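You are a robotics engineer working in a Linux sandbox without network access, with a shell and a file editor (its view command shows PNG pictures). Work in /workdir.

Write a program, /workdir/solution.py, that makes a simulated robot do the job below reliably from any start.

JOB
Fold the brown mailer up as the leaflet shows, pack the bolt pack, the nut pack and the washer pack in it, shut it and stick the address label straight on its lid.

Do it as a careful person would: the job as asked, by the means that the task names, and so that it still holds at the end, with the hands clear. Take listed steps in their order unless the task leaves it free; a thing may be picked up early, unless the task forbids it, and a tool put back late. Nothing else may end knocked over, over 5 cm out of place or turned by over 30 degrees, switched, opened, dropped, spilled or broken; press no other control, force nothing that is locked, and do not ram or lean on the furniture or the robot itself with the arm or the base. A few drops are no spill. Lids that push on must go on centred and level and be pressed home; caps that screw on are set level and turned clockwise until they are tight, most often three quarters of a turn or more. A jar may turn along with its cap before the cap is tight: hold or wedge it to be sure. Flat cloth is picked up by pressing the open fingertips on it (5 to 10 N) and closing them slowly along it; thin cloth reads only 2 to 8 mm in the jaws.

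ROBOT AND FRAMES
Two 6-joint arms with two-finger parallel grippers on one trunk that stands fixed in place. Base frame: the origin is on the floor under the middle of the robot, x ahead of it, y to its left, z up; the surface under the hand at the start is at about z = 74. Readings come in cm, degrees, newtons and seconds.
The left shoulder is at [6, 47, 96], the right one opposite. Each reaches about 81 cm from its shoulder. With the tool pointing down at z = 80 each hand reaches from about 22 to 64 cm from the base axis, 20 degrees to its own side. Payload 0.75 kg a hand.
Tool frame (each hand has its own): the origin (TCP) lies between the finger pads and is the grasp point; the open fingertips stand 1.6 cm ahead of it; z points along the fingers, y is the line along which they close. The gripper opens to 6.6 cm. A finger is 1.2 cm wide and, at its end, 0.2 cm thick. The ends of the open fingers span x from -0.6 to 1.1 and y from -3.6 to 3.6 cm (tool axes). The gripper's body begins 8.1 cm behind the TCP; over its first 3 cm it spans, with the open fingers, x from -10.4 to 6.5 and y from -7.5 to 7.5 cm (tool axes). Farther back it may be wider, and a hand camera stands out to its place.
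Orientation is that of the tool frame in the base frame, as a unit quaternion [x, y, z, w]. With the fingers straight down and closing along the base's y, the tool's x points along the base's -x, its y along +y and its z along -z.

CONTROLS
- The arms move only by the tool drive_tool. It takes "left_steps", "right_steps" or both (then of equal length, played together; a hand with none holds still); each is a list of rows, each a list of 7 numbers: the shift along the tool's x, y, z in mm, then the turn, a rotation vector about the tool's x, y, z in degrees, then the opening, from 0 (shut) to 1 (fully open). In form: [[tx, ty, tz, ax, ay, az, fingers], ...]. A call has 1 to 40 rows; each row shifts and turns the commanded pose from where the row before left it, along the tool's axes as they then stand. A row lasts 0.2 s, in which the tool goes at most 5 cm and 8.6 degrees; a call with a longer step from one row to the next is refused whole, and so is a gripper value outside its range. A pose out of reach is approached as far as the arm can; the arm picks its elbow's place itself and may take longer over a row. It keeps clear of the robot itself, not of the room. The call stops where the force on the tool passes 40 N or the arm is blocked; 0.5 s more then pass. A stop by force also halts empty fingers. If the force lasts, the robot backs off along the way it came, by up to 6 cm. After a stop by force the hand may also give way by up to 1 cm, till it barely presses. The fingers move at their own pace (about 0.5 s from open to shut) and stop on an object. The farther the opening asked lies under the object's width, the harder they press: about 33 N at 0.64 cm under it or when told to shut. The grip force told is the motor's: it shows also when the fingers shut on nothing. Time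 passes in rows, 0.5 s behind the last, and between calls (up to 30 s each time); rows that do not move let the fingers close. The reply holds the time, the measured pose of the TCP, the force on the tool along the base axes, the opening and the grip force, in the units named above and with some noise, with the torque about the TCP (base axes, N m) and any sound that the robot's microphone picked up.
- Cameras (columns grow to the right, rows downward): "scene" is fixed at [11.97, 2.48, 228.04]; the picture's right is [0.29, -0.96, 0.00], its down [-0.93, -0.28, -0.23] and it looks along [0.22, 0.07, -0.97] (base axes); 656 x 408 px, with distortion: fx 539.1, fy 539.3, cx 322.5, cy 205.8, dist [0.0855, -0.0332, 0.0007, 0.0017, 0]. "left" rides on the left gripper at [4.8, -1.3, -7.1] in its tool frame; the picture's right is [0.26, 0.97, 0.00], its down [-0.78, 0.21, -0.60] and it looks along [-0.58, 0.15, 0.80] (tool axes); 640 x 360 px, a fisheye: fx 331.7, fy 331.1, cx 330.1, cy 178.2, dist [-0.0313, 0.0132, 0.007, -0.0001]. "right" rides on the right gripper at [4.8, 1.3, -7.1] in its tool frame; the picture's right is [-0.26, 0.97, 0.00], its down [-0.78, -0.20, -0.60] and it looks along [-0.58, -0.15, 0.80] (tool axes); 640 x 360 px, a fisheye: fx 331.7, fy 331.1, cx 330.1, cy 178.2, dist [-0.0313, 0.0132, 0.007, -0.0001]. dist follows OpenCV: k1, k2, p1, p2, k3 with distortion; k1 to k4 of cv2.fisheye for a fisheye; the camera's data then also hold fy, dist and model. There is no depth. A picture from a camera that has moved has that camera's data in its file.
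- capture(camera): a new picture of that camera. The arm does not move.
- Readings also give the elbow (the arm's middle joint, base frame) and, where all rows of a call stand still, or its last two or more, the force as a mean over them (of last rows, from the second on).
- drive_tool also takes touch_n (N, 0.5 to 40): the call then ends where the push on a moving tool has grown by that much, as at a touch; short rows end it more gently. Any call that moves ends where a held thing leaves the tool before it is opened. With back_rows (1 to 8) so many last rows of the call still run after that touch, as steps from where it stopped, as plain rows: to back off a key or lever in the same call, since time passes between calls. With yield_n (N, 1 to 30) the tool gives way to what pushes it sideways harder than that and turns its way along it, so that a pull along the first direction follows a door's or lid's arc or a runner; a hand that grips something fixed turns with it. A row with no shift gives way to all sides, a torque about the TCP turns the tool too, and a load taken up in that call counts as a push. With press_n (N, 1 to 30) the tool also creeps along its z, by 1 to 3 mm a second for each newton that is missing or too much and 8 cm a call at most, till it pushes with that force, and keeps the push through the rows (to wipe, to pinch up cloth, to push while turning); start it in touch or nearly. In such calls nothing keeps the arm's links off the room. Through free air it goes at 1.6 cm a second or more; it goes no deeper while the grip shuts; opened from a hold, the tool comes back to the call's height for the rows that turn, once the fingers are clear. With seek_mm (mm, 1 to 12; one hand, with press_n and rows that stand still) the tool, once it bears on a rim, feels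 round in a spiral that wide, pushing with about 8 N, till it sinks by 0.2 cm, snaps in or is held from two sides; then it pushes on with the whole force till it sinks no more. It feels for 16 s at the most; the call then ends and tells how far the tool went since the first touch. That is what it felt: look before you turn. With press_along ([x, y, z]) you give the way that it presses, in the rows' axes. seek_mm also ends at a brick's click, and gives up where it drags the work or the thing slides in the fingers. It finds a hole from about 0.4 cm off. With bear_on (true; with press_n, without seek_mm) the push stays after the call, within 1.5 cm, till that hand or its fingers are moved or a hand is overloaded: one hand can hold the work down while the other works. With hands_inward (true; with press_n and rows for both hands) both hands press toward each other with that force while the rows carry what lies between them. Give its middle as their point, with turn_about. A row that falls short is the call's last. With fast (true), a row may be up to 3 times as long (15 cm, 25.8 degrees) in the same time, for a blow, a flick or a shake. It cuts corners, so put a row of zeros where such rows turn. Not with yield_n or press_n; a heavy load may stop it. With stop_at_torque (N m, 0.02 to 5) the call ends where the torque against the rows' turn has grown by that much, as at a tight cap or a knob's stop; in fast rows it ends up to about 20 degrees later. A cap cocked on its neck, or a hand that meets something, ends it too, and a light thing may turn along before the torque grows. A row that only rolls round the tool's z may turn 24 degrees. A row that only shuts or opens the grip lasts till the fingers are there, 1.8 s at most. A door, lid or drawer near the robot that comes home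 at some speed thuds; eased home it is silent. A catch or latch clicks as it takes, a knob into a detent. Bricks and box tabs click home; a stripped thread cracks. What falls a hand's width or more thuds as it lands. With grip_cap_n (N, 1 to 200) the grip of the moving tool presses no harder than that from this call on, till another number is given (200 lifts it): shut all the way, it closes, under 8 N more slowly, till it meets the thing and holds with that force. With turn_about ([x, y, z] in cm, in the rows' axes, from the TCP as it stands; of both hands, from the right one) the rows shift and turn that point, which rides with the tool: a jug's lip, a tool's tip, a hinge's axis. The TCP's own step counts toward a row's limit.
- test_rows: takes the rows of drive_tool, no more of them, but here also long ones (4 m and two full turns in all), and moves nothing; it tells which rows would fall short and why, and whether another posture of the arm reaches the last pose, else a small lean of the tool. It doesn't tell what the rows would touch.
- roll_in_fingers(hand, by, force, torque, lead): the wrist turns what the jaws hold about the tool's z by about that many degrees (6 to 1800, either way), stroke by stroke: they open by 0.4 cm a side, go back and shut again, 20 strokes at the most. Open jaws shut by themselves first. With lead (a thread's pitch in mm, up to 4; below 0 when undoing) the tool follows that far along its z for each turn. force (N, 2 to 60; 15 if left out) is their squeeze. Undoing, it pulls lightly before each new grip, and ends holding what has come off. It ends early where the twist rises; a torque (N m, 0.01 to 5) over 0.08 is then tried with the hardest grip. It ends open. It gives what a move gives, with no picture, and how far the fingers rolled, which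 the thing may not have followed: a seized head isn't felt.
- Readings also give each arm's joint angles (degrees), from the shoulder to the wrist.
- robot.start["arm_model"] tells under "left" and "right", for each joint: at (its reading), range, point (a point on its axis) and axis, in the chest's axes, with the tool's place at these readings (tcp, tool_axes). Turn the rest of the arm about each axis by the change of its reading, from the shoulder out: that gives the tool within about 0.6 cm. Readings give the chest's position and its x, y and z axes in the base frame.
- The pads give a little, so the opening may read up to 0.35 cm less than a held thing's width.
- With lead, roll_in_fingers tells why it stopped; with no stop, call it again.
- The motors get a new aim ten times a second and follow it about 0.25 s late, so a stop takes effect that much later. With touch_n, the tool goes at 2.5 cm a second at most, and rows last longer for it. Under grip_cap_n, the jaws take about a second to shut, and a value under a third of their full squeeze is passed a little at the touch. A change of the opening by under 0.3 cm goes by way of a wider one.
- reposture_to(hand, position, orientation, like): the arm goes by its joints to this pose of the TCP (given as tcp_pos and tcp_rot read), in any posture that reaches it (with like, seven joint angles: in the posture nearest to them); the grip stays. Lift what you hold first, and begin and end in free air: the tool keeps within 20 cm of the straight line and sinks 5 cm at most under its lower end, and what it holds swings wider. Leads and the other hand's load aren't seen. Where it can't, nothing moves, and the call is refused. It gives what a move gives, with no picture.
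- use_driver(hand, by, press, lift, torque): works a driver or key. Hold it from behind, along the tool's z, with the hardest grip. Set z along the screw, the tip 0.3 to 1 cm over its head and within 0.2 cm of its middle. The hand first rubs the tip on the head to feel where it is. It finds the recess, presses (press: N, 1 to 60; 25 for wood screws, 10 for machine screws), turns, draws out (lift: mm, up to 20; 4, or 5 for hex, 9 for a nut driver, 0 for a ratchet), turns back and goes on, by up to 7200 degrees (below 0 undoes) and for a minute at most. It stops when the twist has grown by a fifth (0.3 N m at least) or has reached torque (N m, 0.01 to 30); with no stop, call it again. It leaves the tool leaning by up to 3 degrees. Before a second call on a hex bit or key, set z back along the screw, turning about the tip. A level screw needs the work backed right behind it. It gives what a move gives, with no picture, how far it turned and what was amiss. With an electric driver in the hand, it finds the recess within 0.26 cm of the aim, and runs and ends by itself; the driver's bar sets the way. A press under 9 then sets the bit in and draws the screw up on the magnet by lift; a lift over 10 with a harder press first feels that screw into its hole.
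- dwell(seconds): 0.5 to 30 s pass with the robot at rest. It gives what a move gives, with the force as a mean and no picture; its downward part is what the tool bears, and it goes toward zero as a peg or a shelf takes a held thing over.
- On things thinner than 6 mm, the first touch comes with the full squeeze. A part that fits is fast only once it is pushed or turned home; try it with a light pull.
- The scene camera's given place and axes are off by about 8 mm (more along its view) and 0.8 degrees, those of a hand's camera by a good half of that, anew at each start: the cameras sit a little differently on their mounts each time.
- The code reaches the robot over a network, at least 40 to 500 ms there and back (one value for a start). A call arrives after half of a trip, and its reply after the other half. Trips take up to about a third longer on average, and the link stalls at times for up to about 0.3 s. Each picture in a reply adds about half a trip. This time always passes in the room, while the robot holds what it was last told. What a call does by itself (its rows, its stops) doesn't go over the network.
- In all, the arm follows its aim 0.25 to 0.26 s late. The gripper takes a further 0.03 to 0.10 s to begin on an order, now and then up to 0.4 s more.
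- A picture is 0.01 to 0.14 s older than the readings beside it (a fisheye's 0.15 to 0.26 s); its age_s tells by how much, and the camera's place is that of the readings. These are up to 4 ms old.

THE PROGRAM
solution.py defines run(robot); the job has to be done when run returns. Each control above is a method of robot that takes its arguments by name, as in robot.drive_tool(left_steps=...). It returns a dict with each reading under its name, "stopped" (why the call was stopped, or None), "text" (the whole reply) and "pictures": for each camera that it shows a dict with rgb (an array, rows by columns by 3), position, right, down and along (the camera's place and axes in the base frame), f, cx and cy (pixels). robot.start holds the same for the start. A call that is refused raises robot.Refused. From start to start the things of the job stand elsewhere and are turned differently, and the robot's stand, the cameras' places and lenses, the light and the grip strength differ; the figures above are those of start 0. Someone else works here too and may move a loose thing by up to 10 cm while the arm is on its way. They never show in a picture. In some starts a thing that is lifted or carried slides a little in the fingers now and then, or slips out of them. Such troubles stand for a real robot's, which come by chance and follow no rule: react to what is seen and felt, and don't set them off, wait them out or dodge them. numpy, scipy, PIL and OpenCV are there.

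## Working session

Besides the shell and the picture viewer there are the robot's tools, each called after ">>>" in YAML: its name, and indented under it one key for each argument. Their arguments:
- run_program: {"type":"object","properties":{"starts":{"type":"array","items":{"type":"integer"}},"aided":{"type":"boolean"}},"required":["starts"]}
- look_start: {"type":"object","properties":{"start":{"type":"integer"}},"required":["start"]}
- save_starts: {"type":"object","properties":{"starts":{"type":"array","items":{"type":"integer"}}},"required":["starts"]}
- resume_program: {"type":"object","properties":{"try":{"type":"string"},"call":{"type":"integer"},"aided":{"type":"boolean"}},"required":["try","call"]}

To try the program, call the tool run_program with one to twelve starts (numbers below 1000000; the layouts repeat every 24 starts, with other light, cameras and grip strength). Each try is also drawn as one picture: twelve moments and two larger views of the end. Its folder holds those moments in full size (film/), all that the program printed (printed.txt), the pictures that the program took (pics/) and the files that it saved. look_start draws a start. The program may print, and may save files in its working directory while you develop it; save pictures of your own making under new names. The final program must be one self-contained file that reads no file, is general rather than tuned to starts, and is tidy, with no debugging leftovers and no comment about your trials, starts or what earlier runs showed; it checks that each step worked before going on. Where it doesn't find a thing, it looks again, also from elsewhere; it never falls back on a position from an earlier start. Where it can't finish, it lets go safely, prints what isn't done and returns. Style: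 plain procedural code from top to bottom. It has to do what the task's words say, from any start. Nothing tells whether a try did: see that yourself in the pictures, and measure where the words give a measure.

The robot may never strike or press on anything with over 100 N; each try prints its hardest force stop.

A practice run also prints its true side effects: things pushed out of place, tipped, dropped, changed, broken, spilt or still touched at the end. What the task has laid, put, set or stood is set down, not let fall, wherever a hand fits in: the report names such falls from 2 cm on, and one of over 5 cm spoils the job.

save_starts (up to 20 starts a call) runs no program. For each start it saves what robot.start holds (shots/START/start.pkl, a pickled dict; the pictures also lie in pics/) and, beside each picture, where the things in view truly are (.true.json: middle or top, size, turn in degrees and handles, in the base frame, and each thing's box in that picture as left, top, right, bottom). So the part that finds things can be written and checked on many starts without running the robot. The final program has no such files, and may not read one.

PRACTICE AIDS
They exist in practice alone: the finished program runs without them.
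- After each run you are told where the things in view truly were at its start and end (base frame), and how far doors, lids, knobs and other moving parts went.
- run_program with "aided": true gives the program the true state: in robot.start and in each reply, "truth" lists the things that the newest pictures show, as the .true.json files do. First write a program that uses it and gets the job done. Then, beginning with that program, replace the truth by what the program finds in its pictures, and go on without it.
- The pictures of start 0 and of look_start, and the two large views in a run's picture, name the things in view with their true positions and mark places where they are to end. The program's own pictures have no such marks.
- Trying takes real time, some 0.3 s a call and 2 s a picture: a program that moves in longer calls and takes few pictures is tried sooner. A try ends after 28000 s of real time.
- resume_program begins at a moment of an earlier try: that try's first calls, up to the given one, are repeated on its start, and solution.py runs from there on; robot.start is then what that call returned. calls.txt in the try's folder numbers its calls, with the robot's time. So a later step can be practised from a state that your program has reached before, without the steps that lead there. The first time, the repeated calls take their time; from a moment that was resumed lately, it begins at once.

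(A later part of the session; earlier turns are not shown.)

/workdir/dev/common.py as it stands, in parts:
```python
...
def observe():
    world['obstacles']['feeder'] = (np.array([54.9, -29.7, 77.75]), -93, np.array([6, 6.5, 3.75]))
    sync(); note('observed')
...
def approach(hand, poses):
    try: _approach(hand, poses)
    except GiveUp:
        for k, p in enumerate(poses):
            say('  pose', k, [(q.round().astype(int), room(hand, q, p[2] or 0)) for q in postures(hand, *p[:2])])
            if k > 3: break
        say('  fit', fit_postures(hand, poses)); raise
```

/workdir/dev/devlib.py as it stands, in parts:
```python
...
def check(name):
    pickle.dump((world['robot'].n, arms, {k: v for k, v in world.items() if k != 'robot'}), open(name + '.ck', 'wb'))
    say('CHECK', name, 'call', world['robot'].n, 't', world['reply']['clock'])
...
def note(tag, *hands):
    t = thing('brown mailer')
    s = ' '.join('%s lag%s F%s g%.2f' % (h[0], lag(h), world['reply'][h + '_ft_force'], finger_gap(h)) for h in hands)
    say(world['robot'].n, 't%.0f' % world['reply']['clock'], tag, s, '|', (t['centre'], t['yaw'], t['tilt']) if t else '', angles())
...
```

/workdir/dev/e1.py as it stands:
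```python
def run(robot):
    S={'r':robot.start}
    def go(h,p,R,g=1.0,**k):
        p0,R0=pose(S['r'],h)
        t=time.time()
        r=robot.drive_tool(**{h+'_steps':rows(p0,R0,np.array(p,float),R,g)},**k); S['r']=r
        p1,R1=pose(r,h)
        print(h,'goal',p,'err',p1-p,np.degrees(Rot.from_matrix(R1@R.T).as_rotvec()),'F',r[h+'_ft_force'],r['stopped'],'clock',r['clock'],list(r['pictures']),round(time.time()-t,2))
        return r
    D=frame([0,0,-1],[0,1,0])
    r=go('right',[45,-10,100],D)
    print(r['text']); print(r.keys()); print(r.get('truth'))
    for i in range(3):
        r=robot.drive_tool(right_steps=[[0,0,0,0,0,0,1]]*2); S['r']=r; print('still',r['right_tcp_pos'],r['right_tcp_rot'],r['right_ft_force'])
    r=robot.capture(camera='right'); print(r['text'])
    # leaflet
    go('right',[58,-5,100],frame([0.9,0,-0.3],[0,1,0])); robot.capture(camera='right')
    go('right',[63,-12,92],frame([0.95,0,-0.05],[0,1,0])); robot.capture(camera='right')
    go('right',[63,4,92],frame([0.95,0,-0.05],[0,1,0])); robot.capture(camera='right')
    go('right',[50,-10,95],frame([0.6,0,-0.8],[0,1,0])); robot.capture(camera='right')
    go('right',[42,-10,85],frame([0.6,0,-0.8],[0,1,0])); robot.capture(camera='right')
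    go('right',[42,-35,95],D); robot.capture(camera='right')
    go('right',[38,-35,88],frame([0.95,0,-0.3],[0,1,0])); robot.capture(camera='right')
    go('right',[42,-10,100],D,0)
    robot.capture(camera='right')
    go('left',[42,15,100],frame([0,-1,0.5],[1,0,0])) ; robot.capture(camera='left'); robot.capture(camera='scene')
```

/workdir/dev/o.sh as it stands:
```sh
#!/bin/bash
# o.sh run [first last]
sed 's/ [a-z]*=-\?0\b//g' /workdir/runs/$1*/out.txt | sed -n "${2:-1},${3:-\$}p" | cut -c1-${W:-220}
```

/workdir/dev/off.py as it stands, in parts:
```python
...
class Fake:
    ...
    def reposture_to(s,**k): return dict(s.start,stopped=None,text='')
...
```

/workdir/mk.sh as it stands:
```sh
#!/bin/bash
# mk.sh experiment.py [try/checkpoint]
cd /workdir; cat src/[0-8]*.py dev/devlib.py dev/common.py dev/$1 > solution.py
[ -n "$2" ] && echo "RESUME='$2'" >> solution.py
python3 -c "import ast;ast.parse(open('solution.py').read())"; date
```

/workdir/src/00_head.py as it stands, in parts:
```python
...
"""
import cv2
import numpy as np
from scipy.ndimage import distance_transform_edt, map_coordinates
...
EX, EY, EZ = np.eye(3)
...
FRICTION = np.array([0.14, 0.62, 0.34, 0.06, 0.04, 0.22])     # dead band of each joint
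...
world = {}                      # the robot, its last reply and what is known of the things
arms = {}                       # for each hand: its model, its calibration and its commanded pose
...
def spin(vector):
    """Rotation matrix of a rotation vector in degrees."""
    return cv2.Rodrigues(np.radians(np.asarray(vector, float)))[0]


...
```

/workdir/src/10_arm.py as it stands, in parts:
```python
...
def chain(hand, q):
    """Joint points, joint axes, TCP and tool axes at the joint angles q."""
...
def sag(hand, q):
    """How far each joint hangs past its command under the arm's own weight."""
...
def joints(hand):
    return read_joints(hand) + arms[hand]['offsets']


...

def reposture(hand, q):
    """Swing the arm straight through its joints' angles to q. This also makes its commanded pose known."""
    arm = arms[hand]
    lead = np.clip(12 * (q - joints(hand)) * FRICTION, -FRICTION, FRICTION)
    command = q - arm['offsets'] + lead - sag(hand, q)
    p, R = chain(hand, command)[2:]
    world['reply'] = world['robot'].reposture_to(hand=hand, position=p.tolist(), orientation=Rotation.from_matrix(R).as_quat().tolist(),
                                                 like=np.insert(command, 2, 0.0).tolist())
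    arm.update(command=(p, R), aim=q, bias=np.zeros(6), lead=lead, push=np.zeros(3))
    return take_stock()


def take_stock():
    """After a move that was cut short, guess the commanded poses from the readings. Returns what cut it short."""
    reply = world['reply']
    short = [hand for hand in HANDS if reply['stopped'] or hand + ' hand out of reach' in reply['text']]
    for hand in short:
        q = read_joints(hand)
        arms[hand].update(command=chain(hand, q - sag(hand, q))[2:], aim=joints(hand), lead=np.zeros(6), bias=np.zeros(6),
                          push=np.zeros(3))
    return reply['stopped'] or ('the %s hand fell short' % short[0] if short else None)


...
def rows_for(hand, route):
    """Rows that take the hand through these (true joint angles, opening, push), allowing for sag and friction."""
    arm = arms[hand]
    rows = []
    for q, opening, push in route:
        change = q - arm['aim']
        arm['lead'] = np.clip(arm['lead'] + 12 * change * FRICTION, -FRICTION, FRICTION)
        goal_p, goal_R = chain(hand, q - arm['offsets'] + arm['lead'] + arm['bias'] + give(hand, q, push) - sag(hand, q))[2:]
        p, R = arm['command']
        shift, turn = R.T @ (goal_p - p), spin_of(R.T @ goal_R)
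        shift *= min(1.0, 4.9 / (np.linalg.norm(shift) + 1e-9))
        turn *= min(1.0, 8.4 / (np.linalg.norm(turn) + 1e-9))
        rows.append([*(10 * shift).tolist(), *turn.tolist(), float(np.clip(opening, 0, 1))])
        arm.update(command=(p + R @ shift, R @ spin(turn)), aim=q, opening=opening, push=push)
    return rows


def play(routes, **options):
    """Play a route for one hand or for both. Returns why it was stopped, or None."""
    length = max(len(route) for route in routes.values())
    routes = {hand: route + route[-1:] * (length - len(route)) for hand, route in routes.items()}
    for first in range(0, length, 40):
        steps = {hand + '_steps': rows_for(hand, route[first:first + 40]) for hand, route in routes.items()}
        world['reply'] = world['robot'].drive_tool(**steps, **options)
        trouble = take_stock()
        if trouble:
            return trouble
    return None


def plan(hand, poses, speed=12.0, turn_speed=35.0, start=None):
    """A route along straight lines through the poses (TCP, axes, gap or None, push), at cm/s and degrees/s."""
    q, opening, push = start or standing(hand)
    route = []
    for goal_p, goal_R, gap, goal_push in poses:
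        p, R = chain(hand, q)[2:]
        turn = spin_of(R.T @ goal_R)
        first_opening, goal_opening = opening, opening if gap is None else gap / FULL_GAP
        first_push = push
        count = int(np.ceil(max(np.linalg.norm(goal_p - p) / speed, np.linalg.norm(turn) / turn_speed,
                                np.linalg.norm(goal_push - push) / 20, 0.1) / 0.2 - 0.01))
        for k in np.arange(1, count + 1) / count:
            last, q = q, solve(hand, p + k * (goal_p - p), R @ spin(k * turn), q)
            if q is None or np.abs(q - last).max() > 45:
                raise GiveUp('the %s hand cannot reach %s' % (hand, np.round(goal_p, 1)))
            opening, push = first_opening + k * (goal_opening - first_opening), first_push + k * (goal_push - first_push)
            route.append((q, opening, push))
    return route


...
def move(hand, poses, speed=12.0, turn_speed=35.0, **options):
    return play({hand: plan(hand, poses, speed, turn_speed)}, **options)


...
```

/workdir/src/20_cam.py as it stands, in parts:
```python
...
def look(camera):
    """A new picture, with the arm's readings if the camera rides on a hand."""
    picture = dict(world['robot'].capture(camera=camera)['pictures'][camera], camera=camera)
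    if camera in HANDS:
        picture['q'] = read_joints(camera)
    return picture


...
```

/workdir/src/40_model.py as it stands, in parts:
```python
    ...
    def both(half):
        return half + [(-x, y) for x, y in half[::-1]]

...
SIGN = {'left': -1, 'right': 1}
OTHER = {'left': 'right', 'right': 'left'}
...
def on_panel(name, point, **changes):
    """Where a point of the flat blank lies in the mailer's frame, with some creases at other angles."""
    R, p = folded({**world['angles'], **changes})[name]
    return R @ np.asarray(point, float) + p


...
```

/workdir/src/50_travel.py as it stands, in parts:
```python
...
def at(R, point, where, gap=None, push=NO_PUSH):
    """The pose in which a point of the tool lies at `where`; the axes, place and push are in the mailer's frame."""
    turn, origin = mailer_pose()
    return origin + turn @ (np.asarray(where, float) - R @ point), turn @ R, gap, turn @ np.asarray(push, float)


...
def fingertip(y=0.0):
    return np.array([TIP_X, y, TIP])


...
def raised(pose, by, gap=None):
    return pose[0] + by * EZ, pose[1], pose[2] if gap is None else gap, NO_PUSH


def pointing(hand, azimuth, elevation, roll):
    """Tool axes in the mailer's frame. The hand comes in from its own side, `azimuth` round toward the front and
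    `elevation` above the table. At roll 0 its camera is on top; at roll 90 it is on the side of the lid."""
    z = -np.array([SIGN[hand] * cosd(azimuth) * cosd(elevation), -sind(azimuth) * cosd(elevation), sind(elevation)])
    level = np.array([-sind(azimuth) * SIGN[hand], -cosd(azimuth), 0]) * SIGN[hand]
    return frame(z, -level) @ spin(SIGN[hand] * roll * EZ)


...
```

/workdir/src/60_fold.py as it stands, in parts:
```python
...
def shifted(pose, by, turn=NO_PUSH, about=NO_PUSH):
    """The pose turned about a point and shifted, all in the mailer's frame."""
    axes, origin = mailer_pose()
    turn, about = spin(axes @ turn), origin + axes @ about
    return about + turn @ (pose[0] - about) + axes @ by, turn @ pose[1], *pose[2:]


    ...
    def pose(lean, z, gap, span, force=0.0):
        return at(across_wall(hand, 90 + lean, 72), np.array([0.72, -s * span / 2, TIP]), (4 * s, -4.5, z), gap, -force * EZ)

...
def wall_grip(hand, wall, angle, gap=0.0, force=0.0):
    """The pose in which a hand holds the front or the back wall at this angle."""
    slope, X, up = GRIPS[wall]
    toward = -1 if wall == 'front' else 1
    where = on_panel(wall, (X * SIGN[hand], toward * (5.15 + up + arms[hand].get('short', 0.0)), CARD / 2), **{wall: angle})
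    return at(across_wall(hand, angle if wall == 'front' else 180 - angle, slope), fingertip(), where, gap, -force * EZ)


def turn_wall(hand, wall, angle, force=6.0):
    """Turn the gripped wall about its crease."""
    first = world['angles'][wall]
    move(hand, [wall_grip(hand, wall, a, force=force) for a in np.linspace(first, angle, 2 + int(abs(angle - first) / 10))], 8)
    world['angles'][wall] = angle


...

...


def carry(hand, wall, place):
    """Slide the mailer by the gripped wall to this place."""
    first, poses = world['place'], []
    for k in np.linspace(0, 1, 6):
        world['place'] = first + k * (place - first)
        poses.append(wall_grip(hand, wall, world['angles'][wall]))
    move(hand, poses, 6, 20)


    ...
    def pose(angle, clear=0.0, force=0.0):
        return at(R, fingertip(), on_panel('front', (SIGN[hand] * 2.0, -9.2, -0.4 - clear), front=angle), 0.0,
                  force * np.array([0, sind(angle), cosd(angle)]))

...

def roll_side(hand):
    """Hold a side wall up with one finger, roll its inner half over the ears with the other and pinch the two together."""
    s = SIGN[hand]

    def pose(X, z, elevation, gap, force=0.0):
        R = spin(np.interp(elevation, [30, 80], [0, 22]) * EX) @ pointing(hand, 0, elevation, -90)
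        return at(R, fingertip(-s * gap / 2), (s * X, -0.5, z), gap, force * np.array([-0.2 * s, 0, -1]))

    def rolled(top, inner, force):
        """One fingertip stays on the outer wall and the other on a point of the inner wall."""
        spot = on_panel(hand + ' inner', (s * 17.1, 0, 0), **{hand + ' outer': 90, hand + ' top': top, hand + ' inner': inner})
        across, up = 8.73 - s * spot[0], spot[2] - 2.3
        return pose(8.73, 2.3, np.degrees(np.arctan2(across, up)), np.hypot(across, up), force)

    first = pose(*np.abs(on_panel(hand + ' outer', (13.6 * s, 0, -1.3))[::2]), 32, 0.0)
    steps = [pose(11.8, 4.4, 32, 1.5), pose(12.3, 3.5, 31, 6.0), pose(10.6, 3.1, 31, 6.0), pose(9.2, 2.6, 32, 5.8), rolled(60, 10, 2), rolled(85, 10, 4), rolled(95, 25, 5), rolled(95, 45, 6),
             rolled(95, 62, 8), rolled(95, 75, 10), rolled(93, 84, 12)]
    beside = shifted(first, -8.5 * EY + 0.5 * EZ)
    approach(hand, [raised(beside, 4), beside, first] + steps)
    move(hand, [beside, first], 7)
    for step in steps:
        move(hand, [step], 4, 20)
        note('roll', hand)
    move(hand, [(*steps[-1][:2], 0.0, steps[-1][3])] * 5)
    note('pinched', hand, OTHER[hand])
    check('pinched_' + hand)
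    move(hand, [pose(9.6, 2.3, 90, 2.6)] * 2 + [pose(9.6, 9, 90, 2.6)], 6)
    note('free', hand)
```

View /workdir/runs/033_start20/film.png

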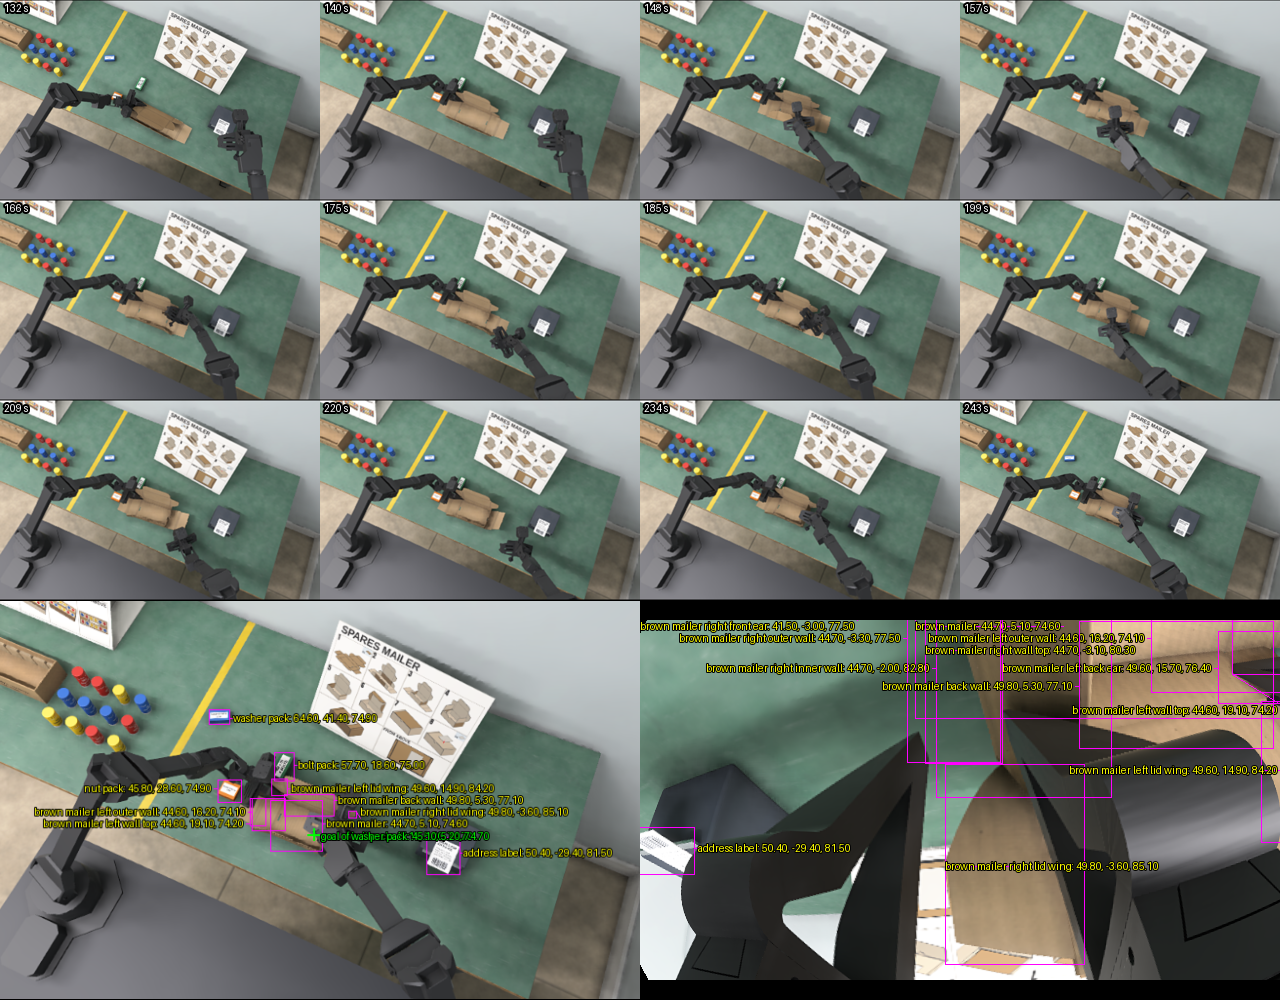

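```bash
cd /workdir; python3 - <<'E'
s=open('src/60_fold.py').read()
s=s.replace('''    first = pose(*np.abs(on_panel(hand + ' outer', (11.6 * s, 0, -1.2))[::2]), 30, 0.0)
    steps = [pose(10.3, 2.6, 30, 1.5), pose(9.3, 2.5, 30, 6.0), rolled(60, 10, 2),''','''    first = pose(*np.abs(on_panel(hand + ' outer', (13.6 * s, 0, -1.3))[::2]), 32, 0.0)
    steps = [pose(11.8, 4.4, 32, 1.5), pose(12.3, 3.5, 31, 6.0), pose(10.6, 3.1, 31, 6.0), pose(9.2, 2.6, 32, 5.8), rolled(60, 10, 2),''')
s=s.replace('''def carry(hand, wall, place):''','''def level_mailer(hand, wall):
    """Slacken the grip for a moment, so that the mailer lies flat on the table again."""
    move(hand, [wall_grip(hand, wall, 90, 1.2)] * 5 + [wall_grip(hand, wall, 90)] * 4 + [wall_grip(hand, wall, 90, force=10)])


def carry(hand, wall, place):''')
open('src/60_fold.py','w').write(s)
E
cat > dev/e18.py <<'E'
def main(robot):
    level_mailer('left', 'back'); observe()
    roll_side('right'); observe(); look('right')
E
./mk.sh e18.py 033_start20/side
```

```text
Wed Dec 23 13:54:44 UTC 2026
```

>>> resume_program:
  try: "033_start20"
  call: 103
  aided: true

```text
start 20: the program ran to its end; ended at 248 s after 18 calls; force stops 0; side effects: sp box back is still touched; sp box left back ear is still touched; picture: runs/034_start20/film.png
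truly, at the start (base frame, cm): brown mailer middle [40.9, -0.7, 74.1], turned -88.0 degrees; bolt pack middle [57.6, 14.9, 75.0], turned 19.0 degrees; brown mailer inside top [41.3, -0.7, 74.3], turned -88.0 degrees; nut pack middle [45.2, 23.0, 74.9], turned 88.0 degrees; washer pack middle [64.6, 41.4, 74.9], turned 117.0 degrees; address label middle [50.4, -29.4, 81.5], turned -93.0 degrees; brown mailer right front ear middle [33.7, -11.4, 74.1], turned to -0.0 degrees (shut 90.0, open 0.0); brown mailer front wall middle [33.3, -0.9, 74.1], turned to 0.0 degrees (shut 90.0, open 0.0); brown mailer left front ear middle [33.1, 9.5, 74.1], turned to -0.0 degrees (shut 90.0, open 0.0); brown mailer right outer wall middle [41.2, -11.8, 74.1], turned to -0.0 degrees (shut 90.0, open 0.0); brown mailer left inner wall middle [40.4, 16.0, 74.1], turned to 0.0 degrees (shut 90.0, open 0.0); brown mailer left wall top middle [40.5, 13.2, 74.1], turned to -0.0 degrees (shut 90.0, open 0.0); brown mailer right wall top middle [41.3, -14.6, 74.1], turned to -0.0 degrees (shut 90.0, open 0.0); brown mailer left outer wall middle [40.6, 10.4, 74.1], turned to -0.0 degrees (shut 90.0, open 0.0); brown mailer right inner wall middle [41.3, -17.4, 74.1], turned to 0.0 degrees (shut 90.0, open 0.0); brown mailer right back ear middle [48.7, -11.0, 74.1], turned to 0.0 degrees (shut 90.0, open 0.0)
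truly, at the end (base frame, cm): brown mailer middle [45.5, 3.9, 74.4], turned -87.0 degrees; bolt pack middle [57.7, 18.6, 75.0], turned -1.0 degrees; brown mailer inside top [45.9, 3.9, 74.6], turned -87.0 degrees; nut pack middle [45.3, 27.1, 74.9], turned 90.0 degrees; washer pack middle [64.6, 41.4, 74.9], turned 117.0 degrees; address label middle [50.4, -29.4, 81.5], turned -93.0 degrees; brown mailer left back ear middle [50.1, 14.7, 76.4], turned to -3.0 degrees (shut 90.0, open 0.0); brown mailer right inner wall middle [46.0, -5.5, 80.8], turned to 34.4 degrees (shut 90.0, open 0.0); brown mailer right lid wing middle [50.9, -4.7, 84.8], turned to -1.3 degrees (shut 90.0, open 0.0); brown mailer right wall top middle [46.1, -7.6, 79.1], turned to 56.2 degrees (shut 90.0, open 0.0); brown mailer left lid wing middle [49.9, 13.7, 84.2], turned to -0.9 degrees (shut 90.0, open 0.0); brown mailer left outer wall middle [44.9, 14.9, 74.2], turned to 2.9 degrees (shut 90.0, open 0.0); brown mailer right front ear middle [42.8, -4.6, 77.2], turned to 85.1 degrees (shut 90.0, open 0.0); brown mailer right outer wall middle [46.0, -6.2, 76.8], turned to 51.3 degrees (shut 90.0, open 0.0); brown mailer left wall top middle [44.7, 17.8, 74.2], turned to 1.1 degrees (shut 90.0, open 0.0); brown mailer back wall middle [50.6, 4.2, 76.9], turned to 91.1 degrees (shut 90.0, open 0.0)
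truly, parts that move: brown mailer right front ear turns from 90 (shut) to 0 (open) degrees: -0 at the start, -27.8 to 147.1 on the way, 85.1 at the end; brown mailer front wall turns from 90 (shut) to 0 (open) degrees: 0 at the start, 0 to 148.3 on the way, 86.1 at the end; brown mailer left front ear turns from 90 (shut) to 0 (open) degrees: -0 at the start, -27.8 to -0 on the way, -10.7 at the end; brown mailer right outer wall turns from 90 (shut) to 0 (open) degrees: -0 at the start, -0 to 90.5 on the way, 51.3 at the end; brown mailer left inner wall turns from 90 (shut) to 0 (open) degrees: 0 at the start, 0 to 1.1 on the way, 1.1 at the end; brown mailer left wall top turns from 90 (shut) to 0 (open) degrees: -0 at the start, -0.1 to 2.2 on the way, 1.1 at the end; brown mailer right wall top turns from 90 (shut) to 0 (open) degrees: -0 at the start, -0 to 98.4 on the way, 56.2 at the end; brown mailer left outer wall turns from 90 (shut) to 0 (open) degrees: -0 at the start, -0 to 2.9 on the way, 2.9 at the end
```

```bash
cd /workdir; dev/o.sh 034
```

```text
104 t222 observed  | ([45.3, 4.1, 74.2], -88.0, 0) bw=91 l=1 lfe=-11 llw=-1 lwt=1 liw=1
108 t231 roll r lag[ 0.18 -0.17 -0.17] F[3.0, -0.2, -6.9] g1.46 | ([45.3, 4.1, 74.2], -88.0, 0) llw=-1 lwt=1 rfe=86 rbe=89 rlw=-1 row=67 rwt=1
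109 t232 roll r lag[ 0.19 -0.43 -0.31] F[-0.6, -0.8, -6.4] g5.94 | ([45.3, 4.1, 74.2], -88.0, 0) llw=-1 lwt=1 rfe=88 rbe=89 rlw=-1 row=82 rwt=3 riw=2
110 t233 roll r lag[ 0.23 -0.36  0.28] F[-7.2, -5.2, 3.7] g5.94 | ([45.3, 4.1, 74.2], -88.0, 0) llw=-1 lwt=1 rfe=90 rbe=90 rlw=-1 row=90 rwt=7 riw=6
111 t234 roll r lag[ 0.38 -0.34  0.31] F[-8.2, -7.4, 5.1] g5.86 | ([45.3, 4.1, 74.2], -88.0, 0) llw=-1 lwt=1 rfe=90 rbe=90 rlw=-1 row=90 rwt=26 riw=13
112 t235 roll r lag[ 0.57 -0.39  0.16] F[-0.3, -3.2, -2.1] g5.48 | ([45.3, 4.1, 74.1], -88.0, 0) llw=-1 lwt=1 rfe=90 rbe=90 rlw=-1 row=90 rwt=47 riw=13
113 t237 roll r lag[ 0.15 -0.08 -0.16] F[-0.1, -1.4, -2.3] g4.64 | ([45.2, 4.1, 74.1], -88.0, 0) llw=-1 lwt=1 rfe=89 rbe=89 rlw=-1 row=90 rwt=88 riw=10
114 t238 roll r lag[-0.13  0.1  -0.21] F[-8.0, -9.0, 5.5] g3.70 | ([45.2, 4.1, 74.1], -88.0, 0) llw=-1 lwt=1 rfe=90 rbe=89 rlw=-1 row=89 rwt=98 riw=25
115 t240 roll r lag[-0.19  0.12 -0.43] F[-4.2, -7.7, 5.8] g3.24 | ([45.2, 4.1, 74.1], -89.0, 0) bw=91 llw=-1 lwt=1 rfe=89 rbe=89 row=89 rwt=98 riw=45
116 t242 roll r lag[-0.27  0.1  -0.54] F[-5.7, -9.1, 5.1] g2.13 | ([45.3, 4.1, 74.1], -88.0, 0) bw=91 llw=-1 low=1 lwt=1 rfe=89 rbe=89 row=89 rwt=98 riw=61
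117 t242 roll r lag[0.19 0.21 0.01] F[-4.9, -10.2, 10.2] g2.05 | ([45.6, 4.0, 74.4], -86.0, 2) bw=91 lbe=-3 llw=-1 low=2 lwt=1 rfe=89 rbe=89 row=89 rwt=97 riw=62
118 t243 roll r lag[0.27 0.32 0.05] F[-4.0, -10.1, 12.8] g2.05 | ([45.7, 4.0, 74.4], -86.0, 2) bw=91 lbe=-3 llw=-1 low=2 lwt=1 rfe=89 rbe=89 row=89 rwt=97 riw=63
119 t245 pinched r lag[0.28 0.32 0.05] F[-3.3, -10.4, 14.0] g2.05 l lag[ 0.1   0.01 -0.02] F[-5.9, 1.8, 14.4] g0.24 | ([45.7, 4.0, 74.4], -86.0, 2) bw=91 lbe=-3 llw=-1 low=2 lwt=1 rfe=89 rbe=89 row=89 rwt=97 riw=63
CHECK pinched_right call 119 t 244.9
120 t248 free r lag[ 0.04 -0.16 -0.24] F[-0.2, 0.9, -4.9] g2.65 | ([45.5, 3.9, 74.4], -87.0, 2) lbe=-3 llw=-1 low=3 lwt=1 rfe=85 rbe=89 rlw=-1 row=51 rwt=56 riw=34
120 t248 observed  | ([45.5, 3.9, 74.4], -87.0, 2) lbe=-3 llw=-1 low=3 lwt=1 rfe=85 rbe=89 rlw=-1 row=51 rwt=56 riw=34
```

```bash
cd /workdir; python3 - <<'E'
s=open('src/60_fold.py').read()
a=s.index('def roll_side')
s=s[:a]+'''def roll_side(hand):
    """Roll a side's inner half over the ears, pinch the two halves together and press the tab into its slot.

    While the back wall leans out, its ear props the fold up, so that the tab clears the floor."""
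    s, holder = SIGN[hand], OTHER[hand]

    def pose(X, z, elevation, gap, force=0.0):
        R = spin(np.interp(elevation, [30, 80], [0, 22]) * EX) @ pointing(hand, 0, elevation, -90)
        return at(R, fingertip(-s * gap / 2), (s * X, -0.5, z), gap, -force * EZ)

    def rolled(top, inner, force):
        spot = on_panel(hand + ' inner', (s * 17.1, 0, 0), **{hand + ' outer': 90, hand + ' top': top, hand + ' inner': inner})
        across, up = 8.73 - s * spot[0], spot[2] - 2.55
        return pose(8.73, 2.55, np.degrees(np.arctan2(across, up)), np.hypot(across, up), force)

    first = pose(*np.abs(on_panel(hand + ' outer', (13.6 * s, 0, -1.3))[::2]), 32, 0.0)
    steps = [pose(11.8, 4.4, 32, 1.5), pose(12.3, 3.5, 31, 6.0), pose(10.6, 3.1, 31, 6.0), pose(9.2, 2.7, 32, 5.8), rolled(60, 10, 2),
             rolled(65, 30, 3), rolled(62, 55, 4), rolled(56, 80, 4), rolled(50, 100, 4), rolled(50, 110, 4)]
    beside = shifted(first, -8.5 * EY + 0.5 * EZ)
    approach(hand, [raised(beside, 4), beside, first] + steps)
    turn_wall(holder, 'back', 73, 10)
    move(hand, [beside, first], 7)
    for step in steps:
        move(hand, [step], 4, 20)
        note('roll', hand)
    check('rolled_' + hand)
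    turn_wall(holder, 'back', 91, 10)
    note('righted', hand, holder)
    move(hand, [rolled(62, 110, 4)], 4, 20)
    note('roll', hand)
    move(hand, [rolled(69, 111, 4)] + [pose(8.73, 2.55, 90, 0.0, 4)] * 4, 4, 20, grip_cap_n=8)
    note('pinched', hand, holder)
    check('pinched_' + hand)
    for force in (12, 20, 28):
        move(hand, [pose(8.73, 2.3, 90, 0.0, force)] * 2)
        note('pressed', hand, holder)
    move(hand, [pose(9.3, 2.3, 90, 2.6)] * 2 + [pose(9.6, 9, 90, 2.6)], 6, grip_cap_n=200)
    note('free', hand)
'''
open('src/60_fold.py','w').write(s)
E
./mk.sh e18.py 033_start20/side
```

```text
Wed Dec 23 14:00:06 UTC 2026
```

>>> resume_program:
  try: "033_start20"
  call: 103
  aided: true

```text
start 20: the program ran to its end; ended at 242 s after 13 calls; force stops 0; side effects: sp box back is still touched; sp box left back ear is still touched; sp box right side is still touched; sp box right inner is still touched; picture: runs/035_start20/film.png
truly, at the start (base frame, cm): brown mailer middle [40.9, -0.7, 74.1], turned -88.0 degrees; bolt pack middle [57.6, 14.9, 75.0], turned 19.0 degrees; brown mailer inside top [41.3, -0.7, 74.3], turned -88.0 degrees; nut pack middle [45.2, 23.0, 74.9], turned 88.0 degrees; washer pack middle [64.6, 41.4, 74.9], turned 117.0 degrees; address label middle [50.4, -29.4, 81.5], turned -93.0 degrees; brown mailer right front ear middle [33.7, -11.4, 74.1], turned to -0.0 degrees (shut 90.0, open 0.0); brown mailer front wall middle [33.3, -0.9, 74.1], turned to 0.0 degrees (shut 90.0, open 0.0); brown mailer left front ear middle [33.1, 9.5, 74.1], turned to -0.0 degrees (shut 90.0, open 0.0); brown mailer right outer wall middle [41.2, -11.8, 74.1], turned to -0.0 degrees (shut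 90.0, open 0.0); brown mailer left inner wall middle [40.4, 16.0, 74.1], turned to 0.0 degrees (shut 90.0, open 0.0); brown mailer left wall top middle [40.5, 13.2, 74.1], turned to -0.0 degrees (shut 90.0, open 0.0); brown mailer right wall top middle [41.3, -14.6, 74.1], turned to -0.0 degrees (shut 90.0, open 0.0); brown mailer left outer wall middle [40.6, 10.4, 74.1], turned to -0.0 degrees (shut 90.0, open 0.0); brown mailer right inner wall middle [41.3, -17.4, 74.1], turned to 0.0 degrees (shut 90.0, open 0.0); brown mailer right back ear middle [48.7, -11.0, 74.1], turned to 0.0 degrees (shut 90.0, open 0.0)
truly, at the end (base frame, cm): brown mailer middle [45.8, 3.7, 74.2], turned -89.0 degrees; bolt pack middle [57.7, 18.6, 75.0], turned -1.0 degrees; brown mailer inside top [46.2, 3.7, 74.3], turned -89.0 degrees; nut pack middle [45.3, 27.1, 74.9], turned 90.0 degrees; washer pack middle [64.6, 41.4, 74.9], turned 117.0 degrees; address label middle [50.4, -29.4, 81.5], turned -93.0 degrees; brown mailer right wall top middle [45.9, -4.6, 79.3], turned to 56.8 degrees (shut 90.0, open 0.0); brown mailer right inner wall middle [45.9, -2.5, 78.0], turned to 71.8 degrees (shut 90.0, open 0.0); brown mailer left back ear middle [51.4, 14.2, 76.4], turned to 0.7 degrees (shut 90.0, open 0.0); brown mailer right outer wall middle [45.9, -4.9, 76.7], turned to 89.8 degrees (shut 90.0, open 0.0); brown mailer right front ear middle [42.8, -4.7, 76.7], turned to 89.5 degrees (shut 90.0, open 0.0); brown mailer right back ear middle [49.6, -4.3, 77.0], turned to 94.8 degrees (shut 90.0, open 0.0); brown mailer left lid wing middle [53.6, 13.0, 83.8], turned to -0.9 degrees (shut 90.0, open 0.0); brown mailer left outer wall middle [45.6, 14.8, 74.2], turned to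 1.0 degrees (shut 90.0, open 0.0); brown mailer back wall middle [51.7, 3.8, 76.6], turned to 73.4 degrees (shut 90.0, open 0.0); brown mailer left wall top middle [45.5, 17.6, 74.3], turned to 1.1 degrees (shut 90.0, open 0.0)
truly, parts that move: brown mailer right front ear turns from 90 (shut) to 0 (open) degrees: -0 at the start, -0 to 97.8 on the way, 89.5 at the end; brown mailer front wall turns from 90 (shut) to 0 (open) degrees: 0 at the start, 0 to 86.1 on the way, 86.1 at the end; brown mailer left front ear turns from 90 (shut) to 0 (open) degrees: -0 at the start, -10.7 to -0 on the way, -10.7 at the end; brown mailer right outer wall turns from 90 (shut) to 0 (open) degrees: -0 at the start, -0 to 91 on the way, 89.8 at the end; brown mailer left inner wall turns from 90 (shut) to 0 (open) degrees: 0 at the start, 0 to 1.1 on the way, 1.1 at the end; brown mailer left wall top turns from 90 (shut) to 0 (open) degrees: -0 at the start, -0 to 1.3 on the way, 1.1 at the end; brown mailer right wall top turns from 90 (shut) to 0 (open) degrees: -0 at the start, -0 to 66.5 on the way, 56.8 at the end; brown mailer left outer wall turns from 90 (shut) to 0 (open) degrees: -0 at the start, -0 to 2.6 on the way, 1 at the end
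.py", line 1058, in f
    if r.get('stopped') and not world.get('tolerate'): world['reply'] = r; note('STOP', *HANDS); raise GiveUp('force stop')
                                                                                                 ^^^^^^^^^^^^^^^^^^^^^^^^^^
<run_path>.GiveUp: force stop
```

```bash
cd /workdir; dev/o.sh 035 | sed 's/ l[a-z]*=-\?[0-9]*//g'
```

```text
104 t222 observed  | ([45.3, 4.1, 74.2], -88.0, 0) bw=91
109 t232 roll r lag[ 0.21 -0.19 -0.04] F[-2.0, -2.0, -4.9] g1.46 | ([45.7, 3.6, 74.4], -89.0, 2) bw=75 rfe=86 rbe=89 row=71 rwt=1
110 t233 roll r lag[ 0.25 -0.33 -0.25] F[0.3, -1.1, -5.1] g5.94 | ([45.7, 3.6, 74.4], -89.0, 3) bw=75 rfe=89 rbe=89 row=86 rwt=3 riw=2
111 t234 roll r lag[ 0.41 -0.45  0.3 ] F[-8.3, -7.9, 4.2] g5.94 | ([45.7, 3.6, 74.5], -89.0, 3) rfe=90 rbe=90 rlw=-1 row=91 rwt=12 riw=9
112 t236 roll r lag[ 0.54 -0.56  0.27] F[-7.7, -8.7, 4.8] g5.81 | ([45.8, 3.6, 74.4], -89.0, 3) rfe=98 rbe=93 rlw=-1 row=91 rwt=32 riw=12
113 t238 roll r lag[ 0.63 -0.42  0.03] F[4.9, 0.5, -3.0] g5.27 | ([45.8, 3.6, 74.2], -88.0, 0) bw=73 rfe=96 rbe=97 row=91 rwt=54 riw=12
114 t239 roll r lag[ 0.79 -0.57  0.06] F[1.0, -3.6, -0.8] g4.59 | ([45.8, 3.6, 74.1], -89.0, 0) bw=73 rfe=91 rbe=101 row=91 rwt=66 riw=24
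115 t241 roll r lag[ 0.54 -0.28  0.22] F[2.7, -0.3, 1.5] g3.94 | ([45.7, 3.6, 74.2], -89.0, 0) bw=73 rfe=91 rbe=99 row=91 rwt=62 riw=50
   >> 116 ['stopped in row 2 (right hand): the held thing left the tool; the commanded pose is now the measured one']
116 t242 STOP l lag[0.12 0.31 0.02] F[1.5, -0.6, 0.3] g0.22 r lag[ 0.62 -0.24  0.27] F[5.3, 5.2, 0.2] g3.32 | ([45.8, 3.7, 74.1], -89.0, 0) bw=73 rfe=89 rbe=95 row=90 rwt=57 riw=71
Traceback (most recent call last):
  File "solution.py", line 1092, in run
    try: main(px)
         ~~~~^^^^
  File "solution.py", line 1165, in main
    roll_side('right'); observe(); look('right')
    ~~~~~~~~~^^^^^^^^^
  File "solution.py", line 1026, in roll_side
    move(hand, [step], 4, 20)
    ~~~~^^^^^^^^^^^^^^^^^^^^^
  File "solution.py", line 252, in move
    return play({hand: plan(hand, poses, speed, turn_speed)}, **options)
  File "solution.py", line 220, in play
    world['reply'] = world['robot'].drive_tool(**steps, **options)
                     ~~~~~~~~~~~~~~~~~~~~~~~~~^^^^^^^^^^^^^^^^^^^^
  File "solution.py", line 1058, in f
    if r.get('stopped') and not world.get('tolerate'): world['reply'] = r; note('STOP', *HANDS); raise GiveUp('force stop')
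                                                                                                 ^^^^^^^^^^^^^^^^^^^^^^^^^^
<run_path>.GiveUp: force stop
```

```bash
cd /workdir; python3 - <<'E'
import pickle
l=pickle.load(open('runs/035_start20/log.pkl','rb'))[-1]
print(repr(l['r']['stopped'])); print(l['r']['text'][:400]); print(len(l['k']['right_steps']))
s=open('src/10_arm.py').read()
a=s.index('def reposture'); b=s.index('def take_stock')
s=s[:a]+'''def reposture(hand, q):
    """Swing the arm straight through its joints' angles to q."""
    arm = arms[hand]
    lead = np.clip(12 * (q - joints(hand)) * FRICTION, -FRICTION, FRICTION)
    arm.update(command=chain(hand, q - arm['offsets'] + lead - sag(hand, q))[2:], aim=q, bias=np.zeros(6), lead=lead, push=np.zeros(3))
    return anchor(hand)


def anchor(hand):
    """Send the arm to the commanded pose that is on record, so that the record is exact."""
    p, R = arms[hand]['command']
    world['reply'] = world['robot'].reposture_to(hand=hand, position=p.tolist(), orientation=Rotation.from_matrix(R).as_quat().tolist(),
                                                 like=np.insert(arms[hand]['aim'] - arms[hand]['offsets'], 2, 0.0).tolist())
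    return take_stock()


'''+s[b:]
s=s.replace('''    rows = []
    for q, opening, push in route:''','''    rows, states = [], []
    for q, opening, push in route:''')
s=s.replace('''opening=opening, push=push)
    return rows
''','''opening=opening, push=push)
        states.append(dict(arm))
    return rows, states
''')
s=s.replace('''allowing for sag and friction."""
    arm = arms[hand]
    rows''','''allowing for sag and friction,
    and the arm's record after each of them."""
    arm = arms[hand]
    rows''')
a=s.index('def play'); b=s.index('def plan')
s=s[:a]+'''def play(routes, **options):
    """Play a route for one hand or for both. Returns why it was stopped, or None.

    Card that loses touch with a finger ends a call too; the route then goes on, and the caller checks the grip."""
    length = max(len(route) for route in routes.values())
    routes = {hand: route + route[-1:] * (length - len(route)) for hand, route in routes.items()}
    done = 0
    while done < length:
        played = {hand: rows_for(hand, route[done:done + 40]) for hand, route in routes.items()}
        world['reply'] = world['robot'].drive_tool(**{hand + '_steps': rows for hand, (rows, _) in played.items()}, **options)
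        lost = re.search(r'in row (\\d+).*left the tool', world['reply']['text'])
        count = int(lost[1]) if lost else 40
        if lost:
            for hand, (_, states) in played.items():
                arms[hand].update(states[min(count, len(states)) - 1])
        trouble = anchor('left') or anchor('right') if lost else take_stock()
        if trouble:
            return trouble
        done += count
    return None


'''+s[b:]
open('src/10_arm.py','w').write(s)
s=open('src/00_head.py').read().replace('import cv2\n','import re\n\nimport cv2\n',1); open('src/00_head.py','w').write(s)
s=open('dev/devlib.py').read().replace("if r.get('stopped') and not world.get('tolerate')","if r.get('stopped') and 'left the tool' not in r['text'] and not world.get('tolerate')"); open('dev/devlib.py','w').write(s)
E
./mk.sh e18.py 033_start20/side
```

```text
'stopped in row 2 (right hand): the held thing left the tool; the commanded pose is now the measured one'
clock: 242.3
left_tcp_pos: [54.14, 13.26, 78.5]
left_tcp_rot: [0.547, 0.68, -0.403, 0.276]
left_ft_force: [1.5, -0.6, 0.3]
left_moment: [0.11, 0.11, 0.06]
left_finger_gap: 0.22
left_gripper_force: 25.0
left_joint angles: [18.7, 57.2, 0.0, 70.4, -109.1, -60.8, 78.2]
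left_elbow: [32.9, 37.91, 107.18]
right_tcp_pos: [45.72, -4.52, 78.9]
right_tcp_rot: [-0.027, 0.973, 0.189, 0.13]
right_ft_force: [5.3
2
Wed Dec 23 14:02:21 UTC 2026
```

>>> resume_program:
  try: "033_start20"
  call: 103
  aided: true

```text
start 20: the program ran to its end; ended at 259 s after 25 calls; force stops 0; side effects: sp box back is still touched; sp box left back ear is still touched; picture: runs/036_start20/film.png
truly, at the start (base frame, cm): brown mailer middle [40.9, -0.7, 74.1], turned -88.0 degrees; bolt pack middle [57.6, 14.9, 75.0], turned 19.0 degrees; brown mailer inside top [41.3, -0.7, 74.3], turned -88.0 degrees; nut pack middle [45.2, 23.0, 74.9], turned 88.0 degrees; washer pack middle [64.6, 41.4, 74.9], turned 117.0 degrees; address label middle [50.4, -29.4, 81.5], turned -93.0 degrees; brown mailer right front ear middle [33.7, -11.4, 74.1], turned to -0.0 degrees (shut 90.0, open 0.0); brown mailer front wall middle [33.3, -0.9, 74.1], turned to 0.0 degrees (shut 90.0, open 0.0); brown mailer left front ear middle [33.1, 9.5, 74.1], turned to -0.0 degrees (shut 90.0, open 0.0); brown mailer right outer wall middle [41.2, -11.8, 74.1], turned to -0.0 degrees (shut 90.0, open 0.0); brown mailer left inner wall middle [40.4, 16.0, 74.1], turned to 0.0 degrees (shut 90.0, open 0.0); brown mailer left wall top middle [40.5, 13.2, 74.1], turned to -0.0 degrees (shut 90.0, open 0.0); brown mailer right wall top middle [41.3, -14.6, 74.1], turned to -0.0 degrees (shut 90.0, open 0.0); brown mailer left outer wall middle [40.6, 10.4, 74.1], turned to -0.0 degrees (shut 90.0, open 0.0); brown mailer right inner wall middle [41.3, -17.4, 74.1], turned to 0.0 degrees (shut 90.0, open 0.0); brown mailer right back ear middle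 [48.7, -11.0, 74.1], turned to 0.0 degrees (shut 90.0, open 0.0)
truly, at the end (base frame, cm): brown mailer middle [45.3, 3.3, 74.6], turned -88.0 degrees; bolt pack middle [57.7, 18.6, 75.0], turned -1.0 degrees; brown mailer inside top [45.7, 3.4, 74.7], turned -88.0 degrees; nut pack middle [45.3, 27.1, 74.9], turned 90.0 degrees; washer pack middle [64.6, 41.4, 74.9], turned 117.0 degrees; address label middle [50.4, -29.4, 81.5], turned -93.0 degrees; brown mailer left back ear middle [50.0, 14.1, 76.4], turned to -2.2 degrees (shut 90.0, open 0.0); brown mailer right inner wall middle [45.6, -5.9, 80.7], turned to 69.6 degrees (shut 90.0, open 0.0); brown mailer right lid wing middle [50.7, -5.2, 85.1], turned to -1.4 degrees (shut 90.0, open 0.0); brown mailer right wall top middle [45.7, -8.1, 79.4], turned to 33.3 degrees (shut 90.0, open 0.0); brown mailer left outer wall middle [44.9, 14.4, 74.1], turned to 2.9 degrees (shut 90.0, open 0.0); brown mailer left lid wing middle [49.9, 13.2, 84.2], turned to -0.0 degrees (shut 90.0, open 0.0); brown mailer right front ear middle [42.4, -5.1, 77.5], turned to 85.1 degrees (shut 90.0, open 0.0); brown mailer right outer wall middle [45.6, -6.7, 77.1], turned to 52.0 degrees (shut 90.0, open 0.0); brown mailer right back ear middle [48.4, -4.7, 77.3], turned to 89.1 degrees (shut 90.0, open 0.0); brown mailer left wall top middle [44.7, 17.3, 74.2], turned to 0.9 degrees (shut 90.0, open 0.0)
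truly, parts that move: brown mailer right front ear turns from 90 (shut) to 0 (open) degrees: -0 at the start, -0 to 96.5 on the way, 85.1 at the end; brown mailer front wall turns from 90 (shut) to 0 (open) degrees: 0 at the start, 0 to 86.1 on the way, 86.1 at the end; brown mailer left front ear turns from 90 (shut) to 0 (open) degrees: -0 at the start, -10.7 to -0 on the way, -10.7 at the end; brown mailer right outer wall turns from 90 (shut) to 0 (open) degrees: -0 at the start, -0 to 90.9 on the way, 52 at the end; brown mailer left inner wall turns from 90 (shut) to 0 (open) degrees: 0 at the start, 0 to 1.1 on the way, 1 at the end; brown mailer left wall top turns from 90 (shut) to 0 (open) degrees: -0 at the start, -0 to 1.3 on the way, 0.9 at the end; brown mailer right wall top turns from 90 (shut) to 0 (open) degrees: -0 at the start, -0 to 68.2 on the way, 33.3 at the end; brown mailer left outer wall turns from 90 (shut) to 0 (open) degrees: -0 at the start, -0 to 2.9 on the way, 2.9 at the end
```

```bash
cd /workdir; dev/o.sh 036 7 | sed 's/ l[a-z]*=-\?[0-9]*//g'
```

```text
114 t239 roll r lag[ 0.77 -0.41  0.13] F[-0.7, -1.5, -1.6] g4.59 | ([45.6, 3.7, 74.1], -89.0, 0) bw=73 rfe=90 rbe=101 row=90 rwt=68 riw=23
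115 t240 roll r lag[ 0.65 -0.37  0.26] F[-0.8, -1.7, -0.6] g4.13 | ([45.6, 3.7, 74.1], -89.0, 0) bw=73 rfe=91 rbe=99 row=90 rwt=62 riw=48
   >> 116 ['stopped in row 2 (right hand): the held thing left the tool; the commanded pose is now the measured one']
   >> 118 ['stopped (right hand): the held thing left the tool; the commanded pose is now the measured one']
118 t243 roll r lag[0. 0. 0.] F[0.7, 0.0, -0.7] g3.10 | ([45.7, 3.8, 74.2], -89.0, 0) bw=74 rfe=89 rbe=88 row=87 rwt=57 riw=76
119 t245 roll r lag[ 0.58 -0.24  0.2 ] F[-4.2, -6.6, 7.8] g2.40 | ([45.9, 3.9, 74.1], -89.0, 0) bw=74 rfe=89 rbe=89 row=88 rwt=52 riw=95
120 t246 roll r lag[ 0.54 -0.13  0.28] F[-2.1, -4.1, 8.5] g2.05 | ([45.9, 3.9, 74.1], -89.0, 0) bw=74 rfe=89 rbe=89 row=89 rwt=49 riw=104
CHECK rolled_right call 120 t 245.9
121 t248 righted r lag[ 0.5  -0.03  0.23] F[-3.4, -5.1, 7.5] g1.97 l lag[ 0.44  0.91 -0.29] F[9.8, -1.2, 4.9] g0.70 | ([45.6, 4.0, 74.1], -87.0, 0) bw=75 rfe=89 rbe=89 row=89 rwt=48 riw=106
122 t250 roll r lag[0.47 0.08 0.31] F[-6.2, -7.4, 7.6] g1.65 | ([45.6, 4.0, 74.1], -87.0, 0) bw=76 rfe=89 rbe=89 row=89 rwt=50 riw=111
123 t251 pinched r lag[0.12 0.39 0.35] F[7.4, 9.5, 0.5] g1.65 l lag[ 0.08  0.58 -0.26] F[6.8, -2.3, 5.6] g0.62 | ([45.3, 3.7, 74.1], -87.0, 0) bw=77 rfe=89 rbe=89 row=89 rwt=51 riw=111
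CHECK pinched_right call 123 t 251.4
124 t253 pressed r lag[-0.14  0.27 -0.39] F[-0.5, 0.4, 11.8] g1.62 l lag[ 0.03  0.53 -0.24] F[5.1, -0.5, 5.8] g0.59 | ([45.2, 3.6, 74.1], -87.0, 0) bw=78 rfe=89 rbe=89 row=90 rwt=54 riw=114
125 t254 pressed r lag[-0.76 -0.12 -1.94] F[0.0, 0.5, 11.4] g1.32 l lag[-0.21  0.31 -0.26] F[3.8, -1.8, 5.9] g0.57 | ([45.1, 3.4, 74.1], -86.0, 0) bw=78 rfe=90 rbe=90 row=90 rwt=54 riw=121
126 t255 pressed r lag[-0.75 -0.14 -1.96] F[1.2, 2.6, 18.6] g1.30 l lag[-0.23  0.3  -0.26] F[3.6, -0.9, 7.4] g0.54 | ([45.1, 3.4, 74.1], -86.0, 0) bw=79 rfe=90 rbe=90 row=90 rwt=54 riw=121
127 t258 free r lag[ 0.23 -0.22 -0.39] F[0.0, 0.7, -4.5] g2.59 | ([45.3, 3.3, 74.6], -88.0, 3) rfe=85 rbe=89 rlw=-1 row=52 rwt=33 riw=70
127 t258 observed  | ([45.3, 3.3, 74.6], -88.0, 3) rfe=85 rbe=89 rlw=-1 row=52 rwt=33 riw=70
```

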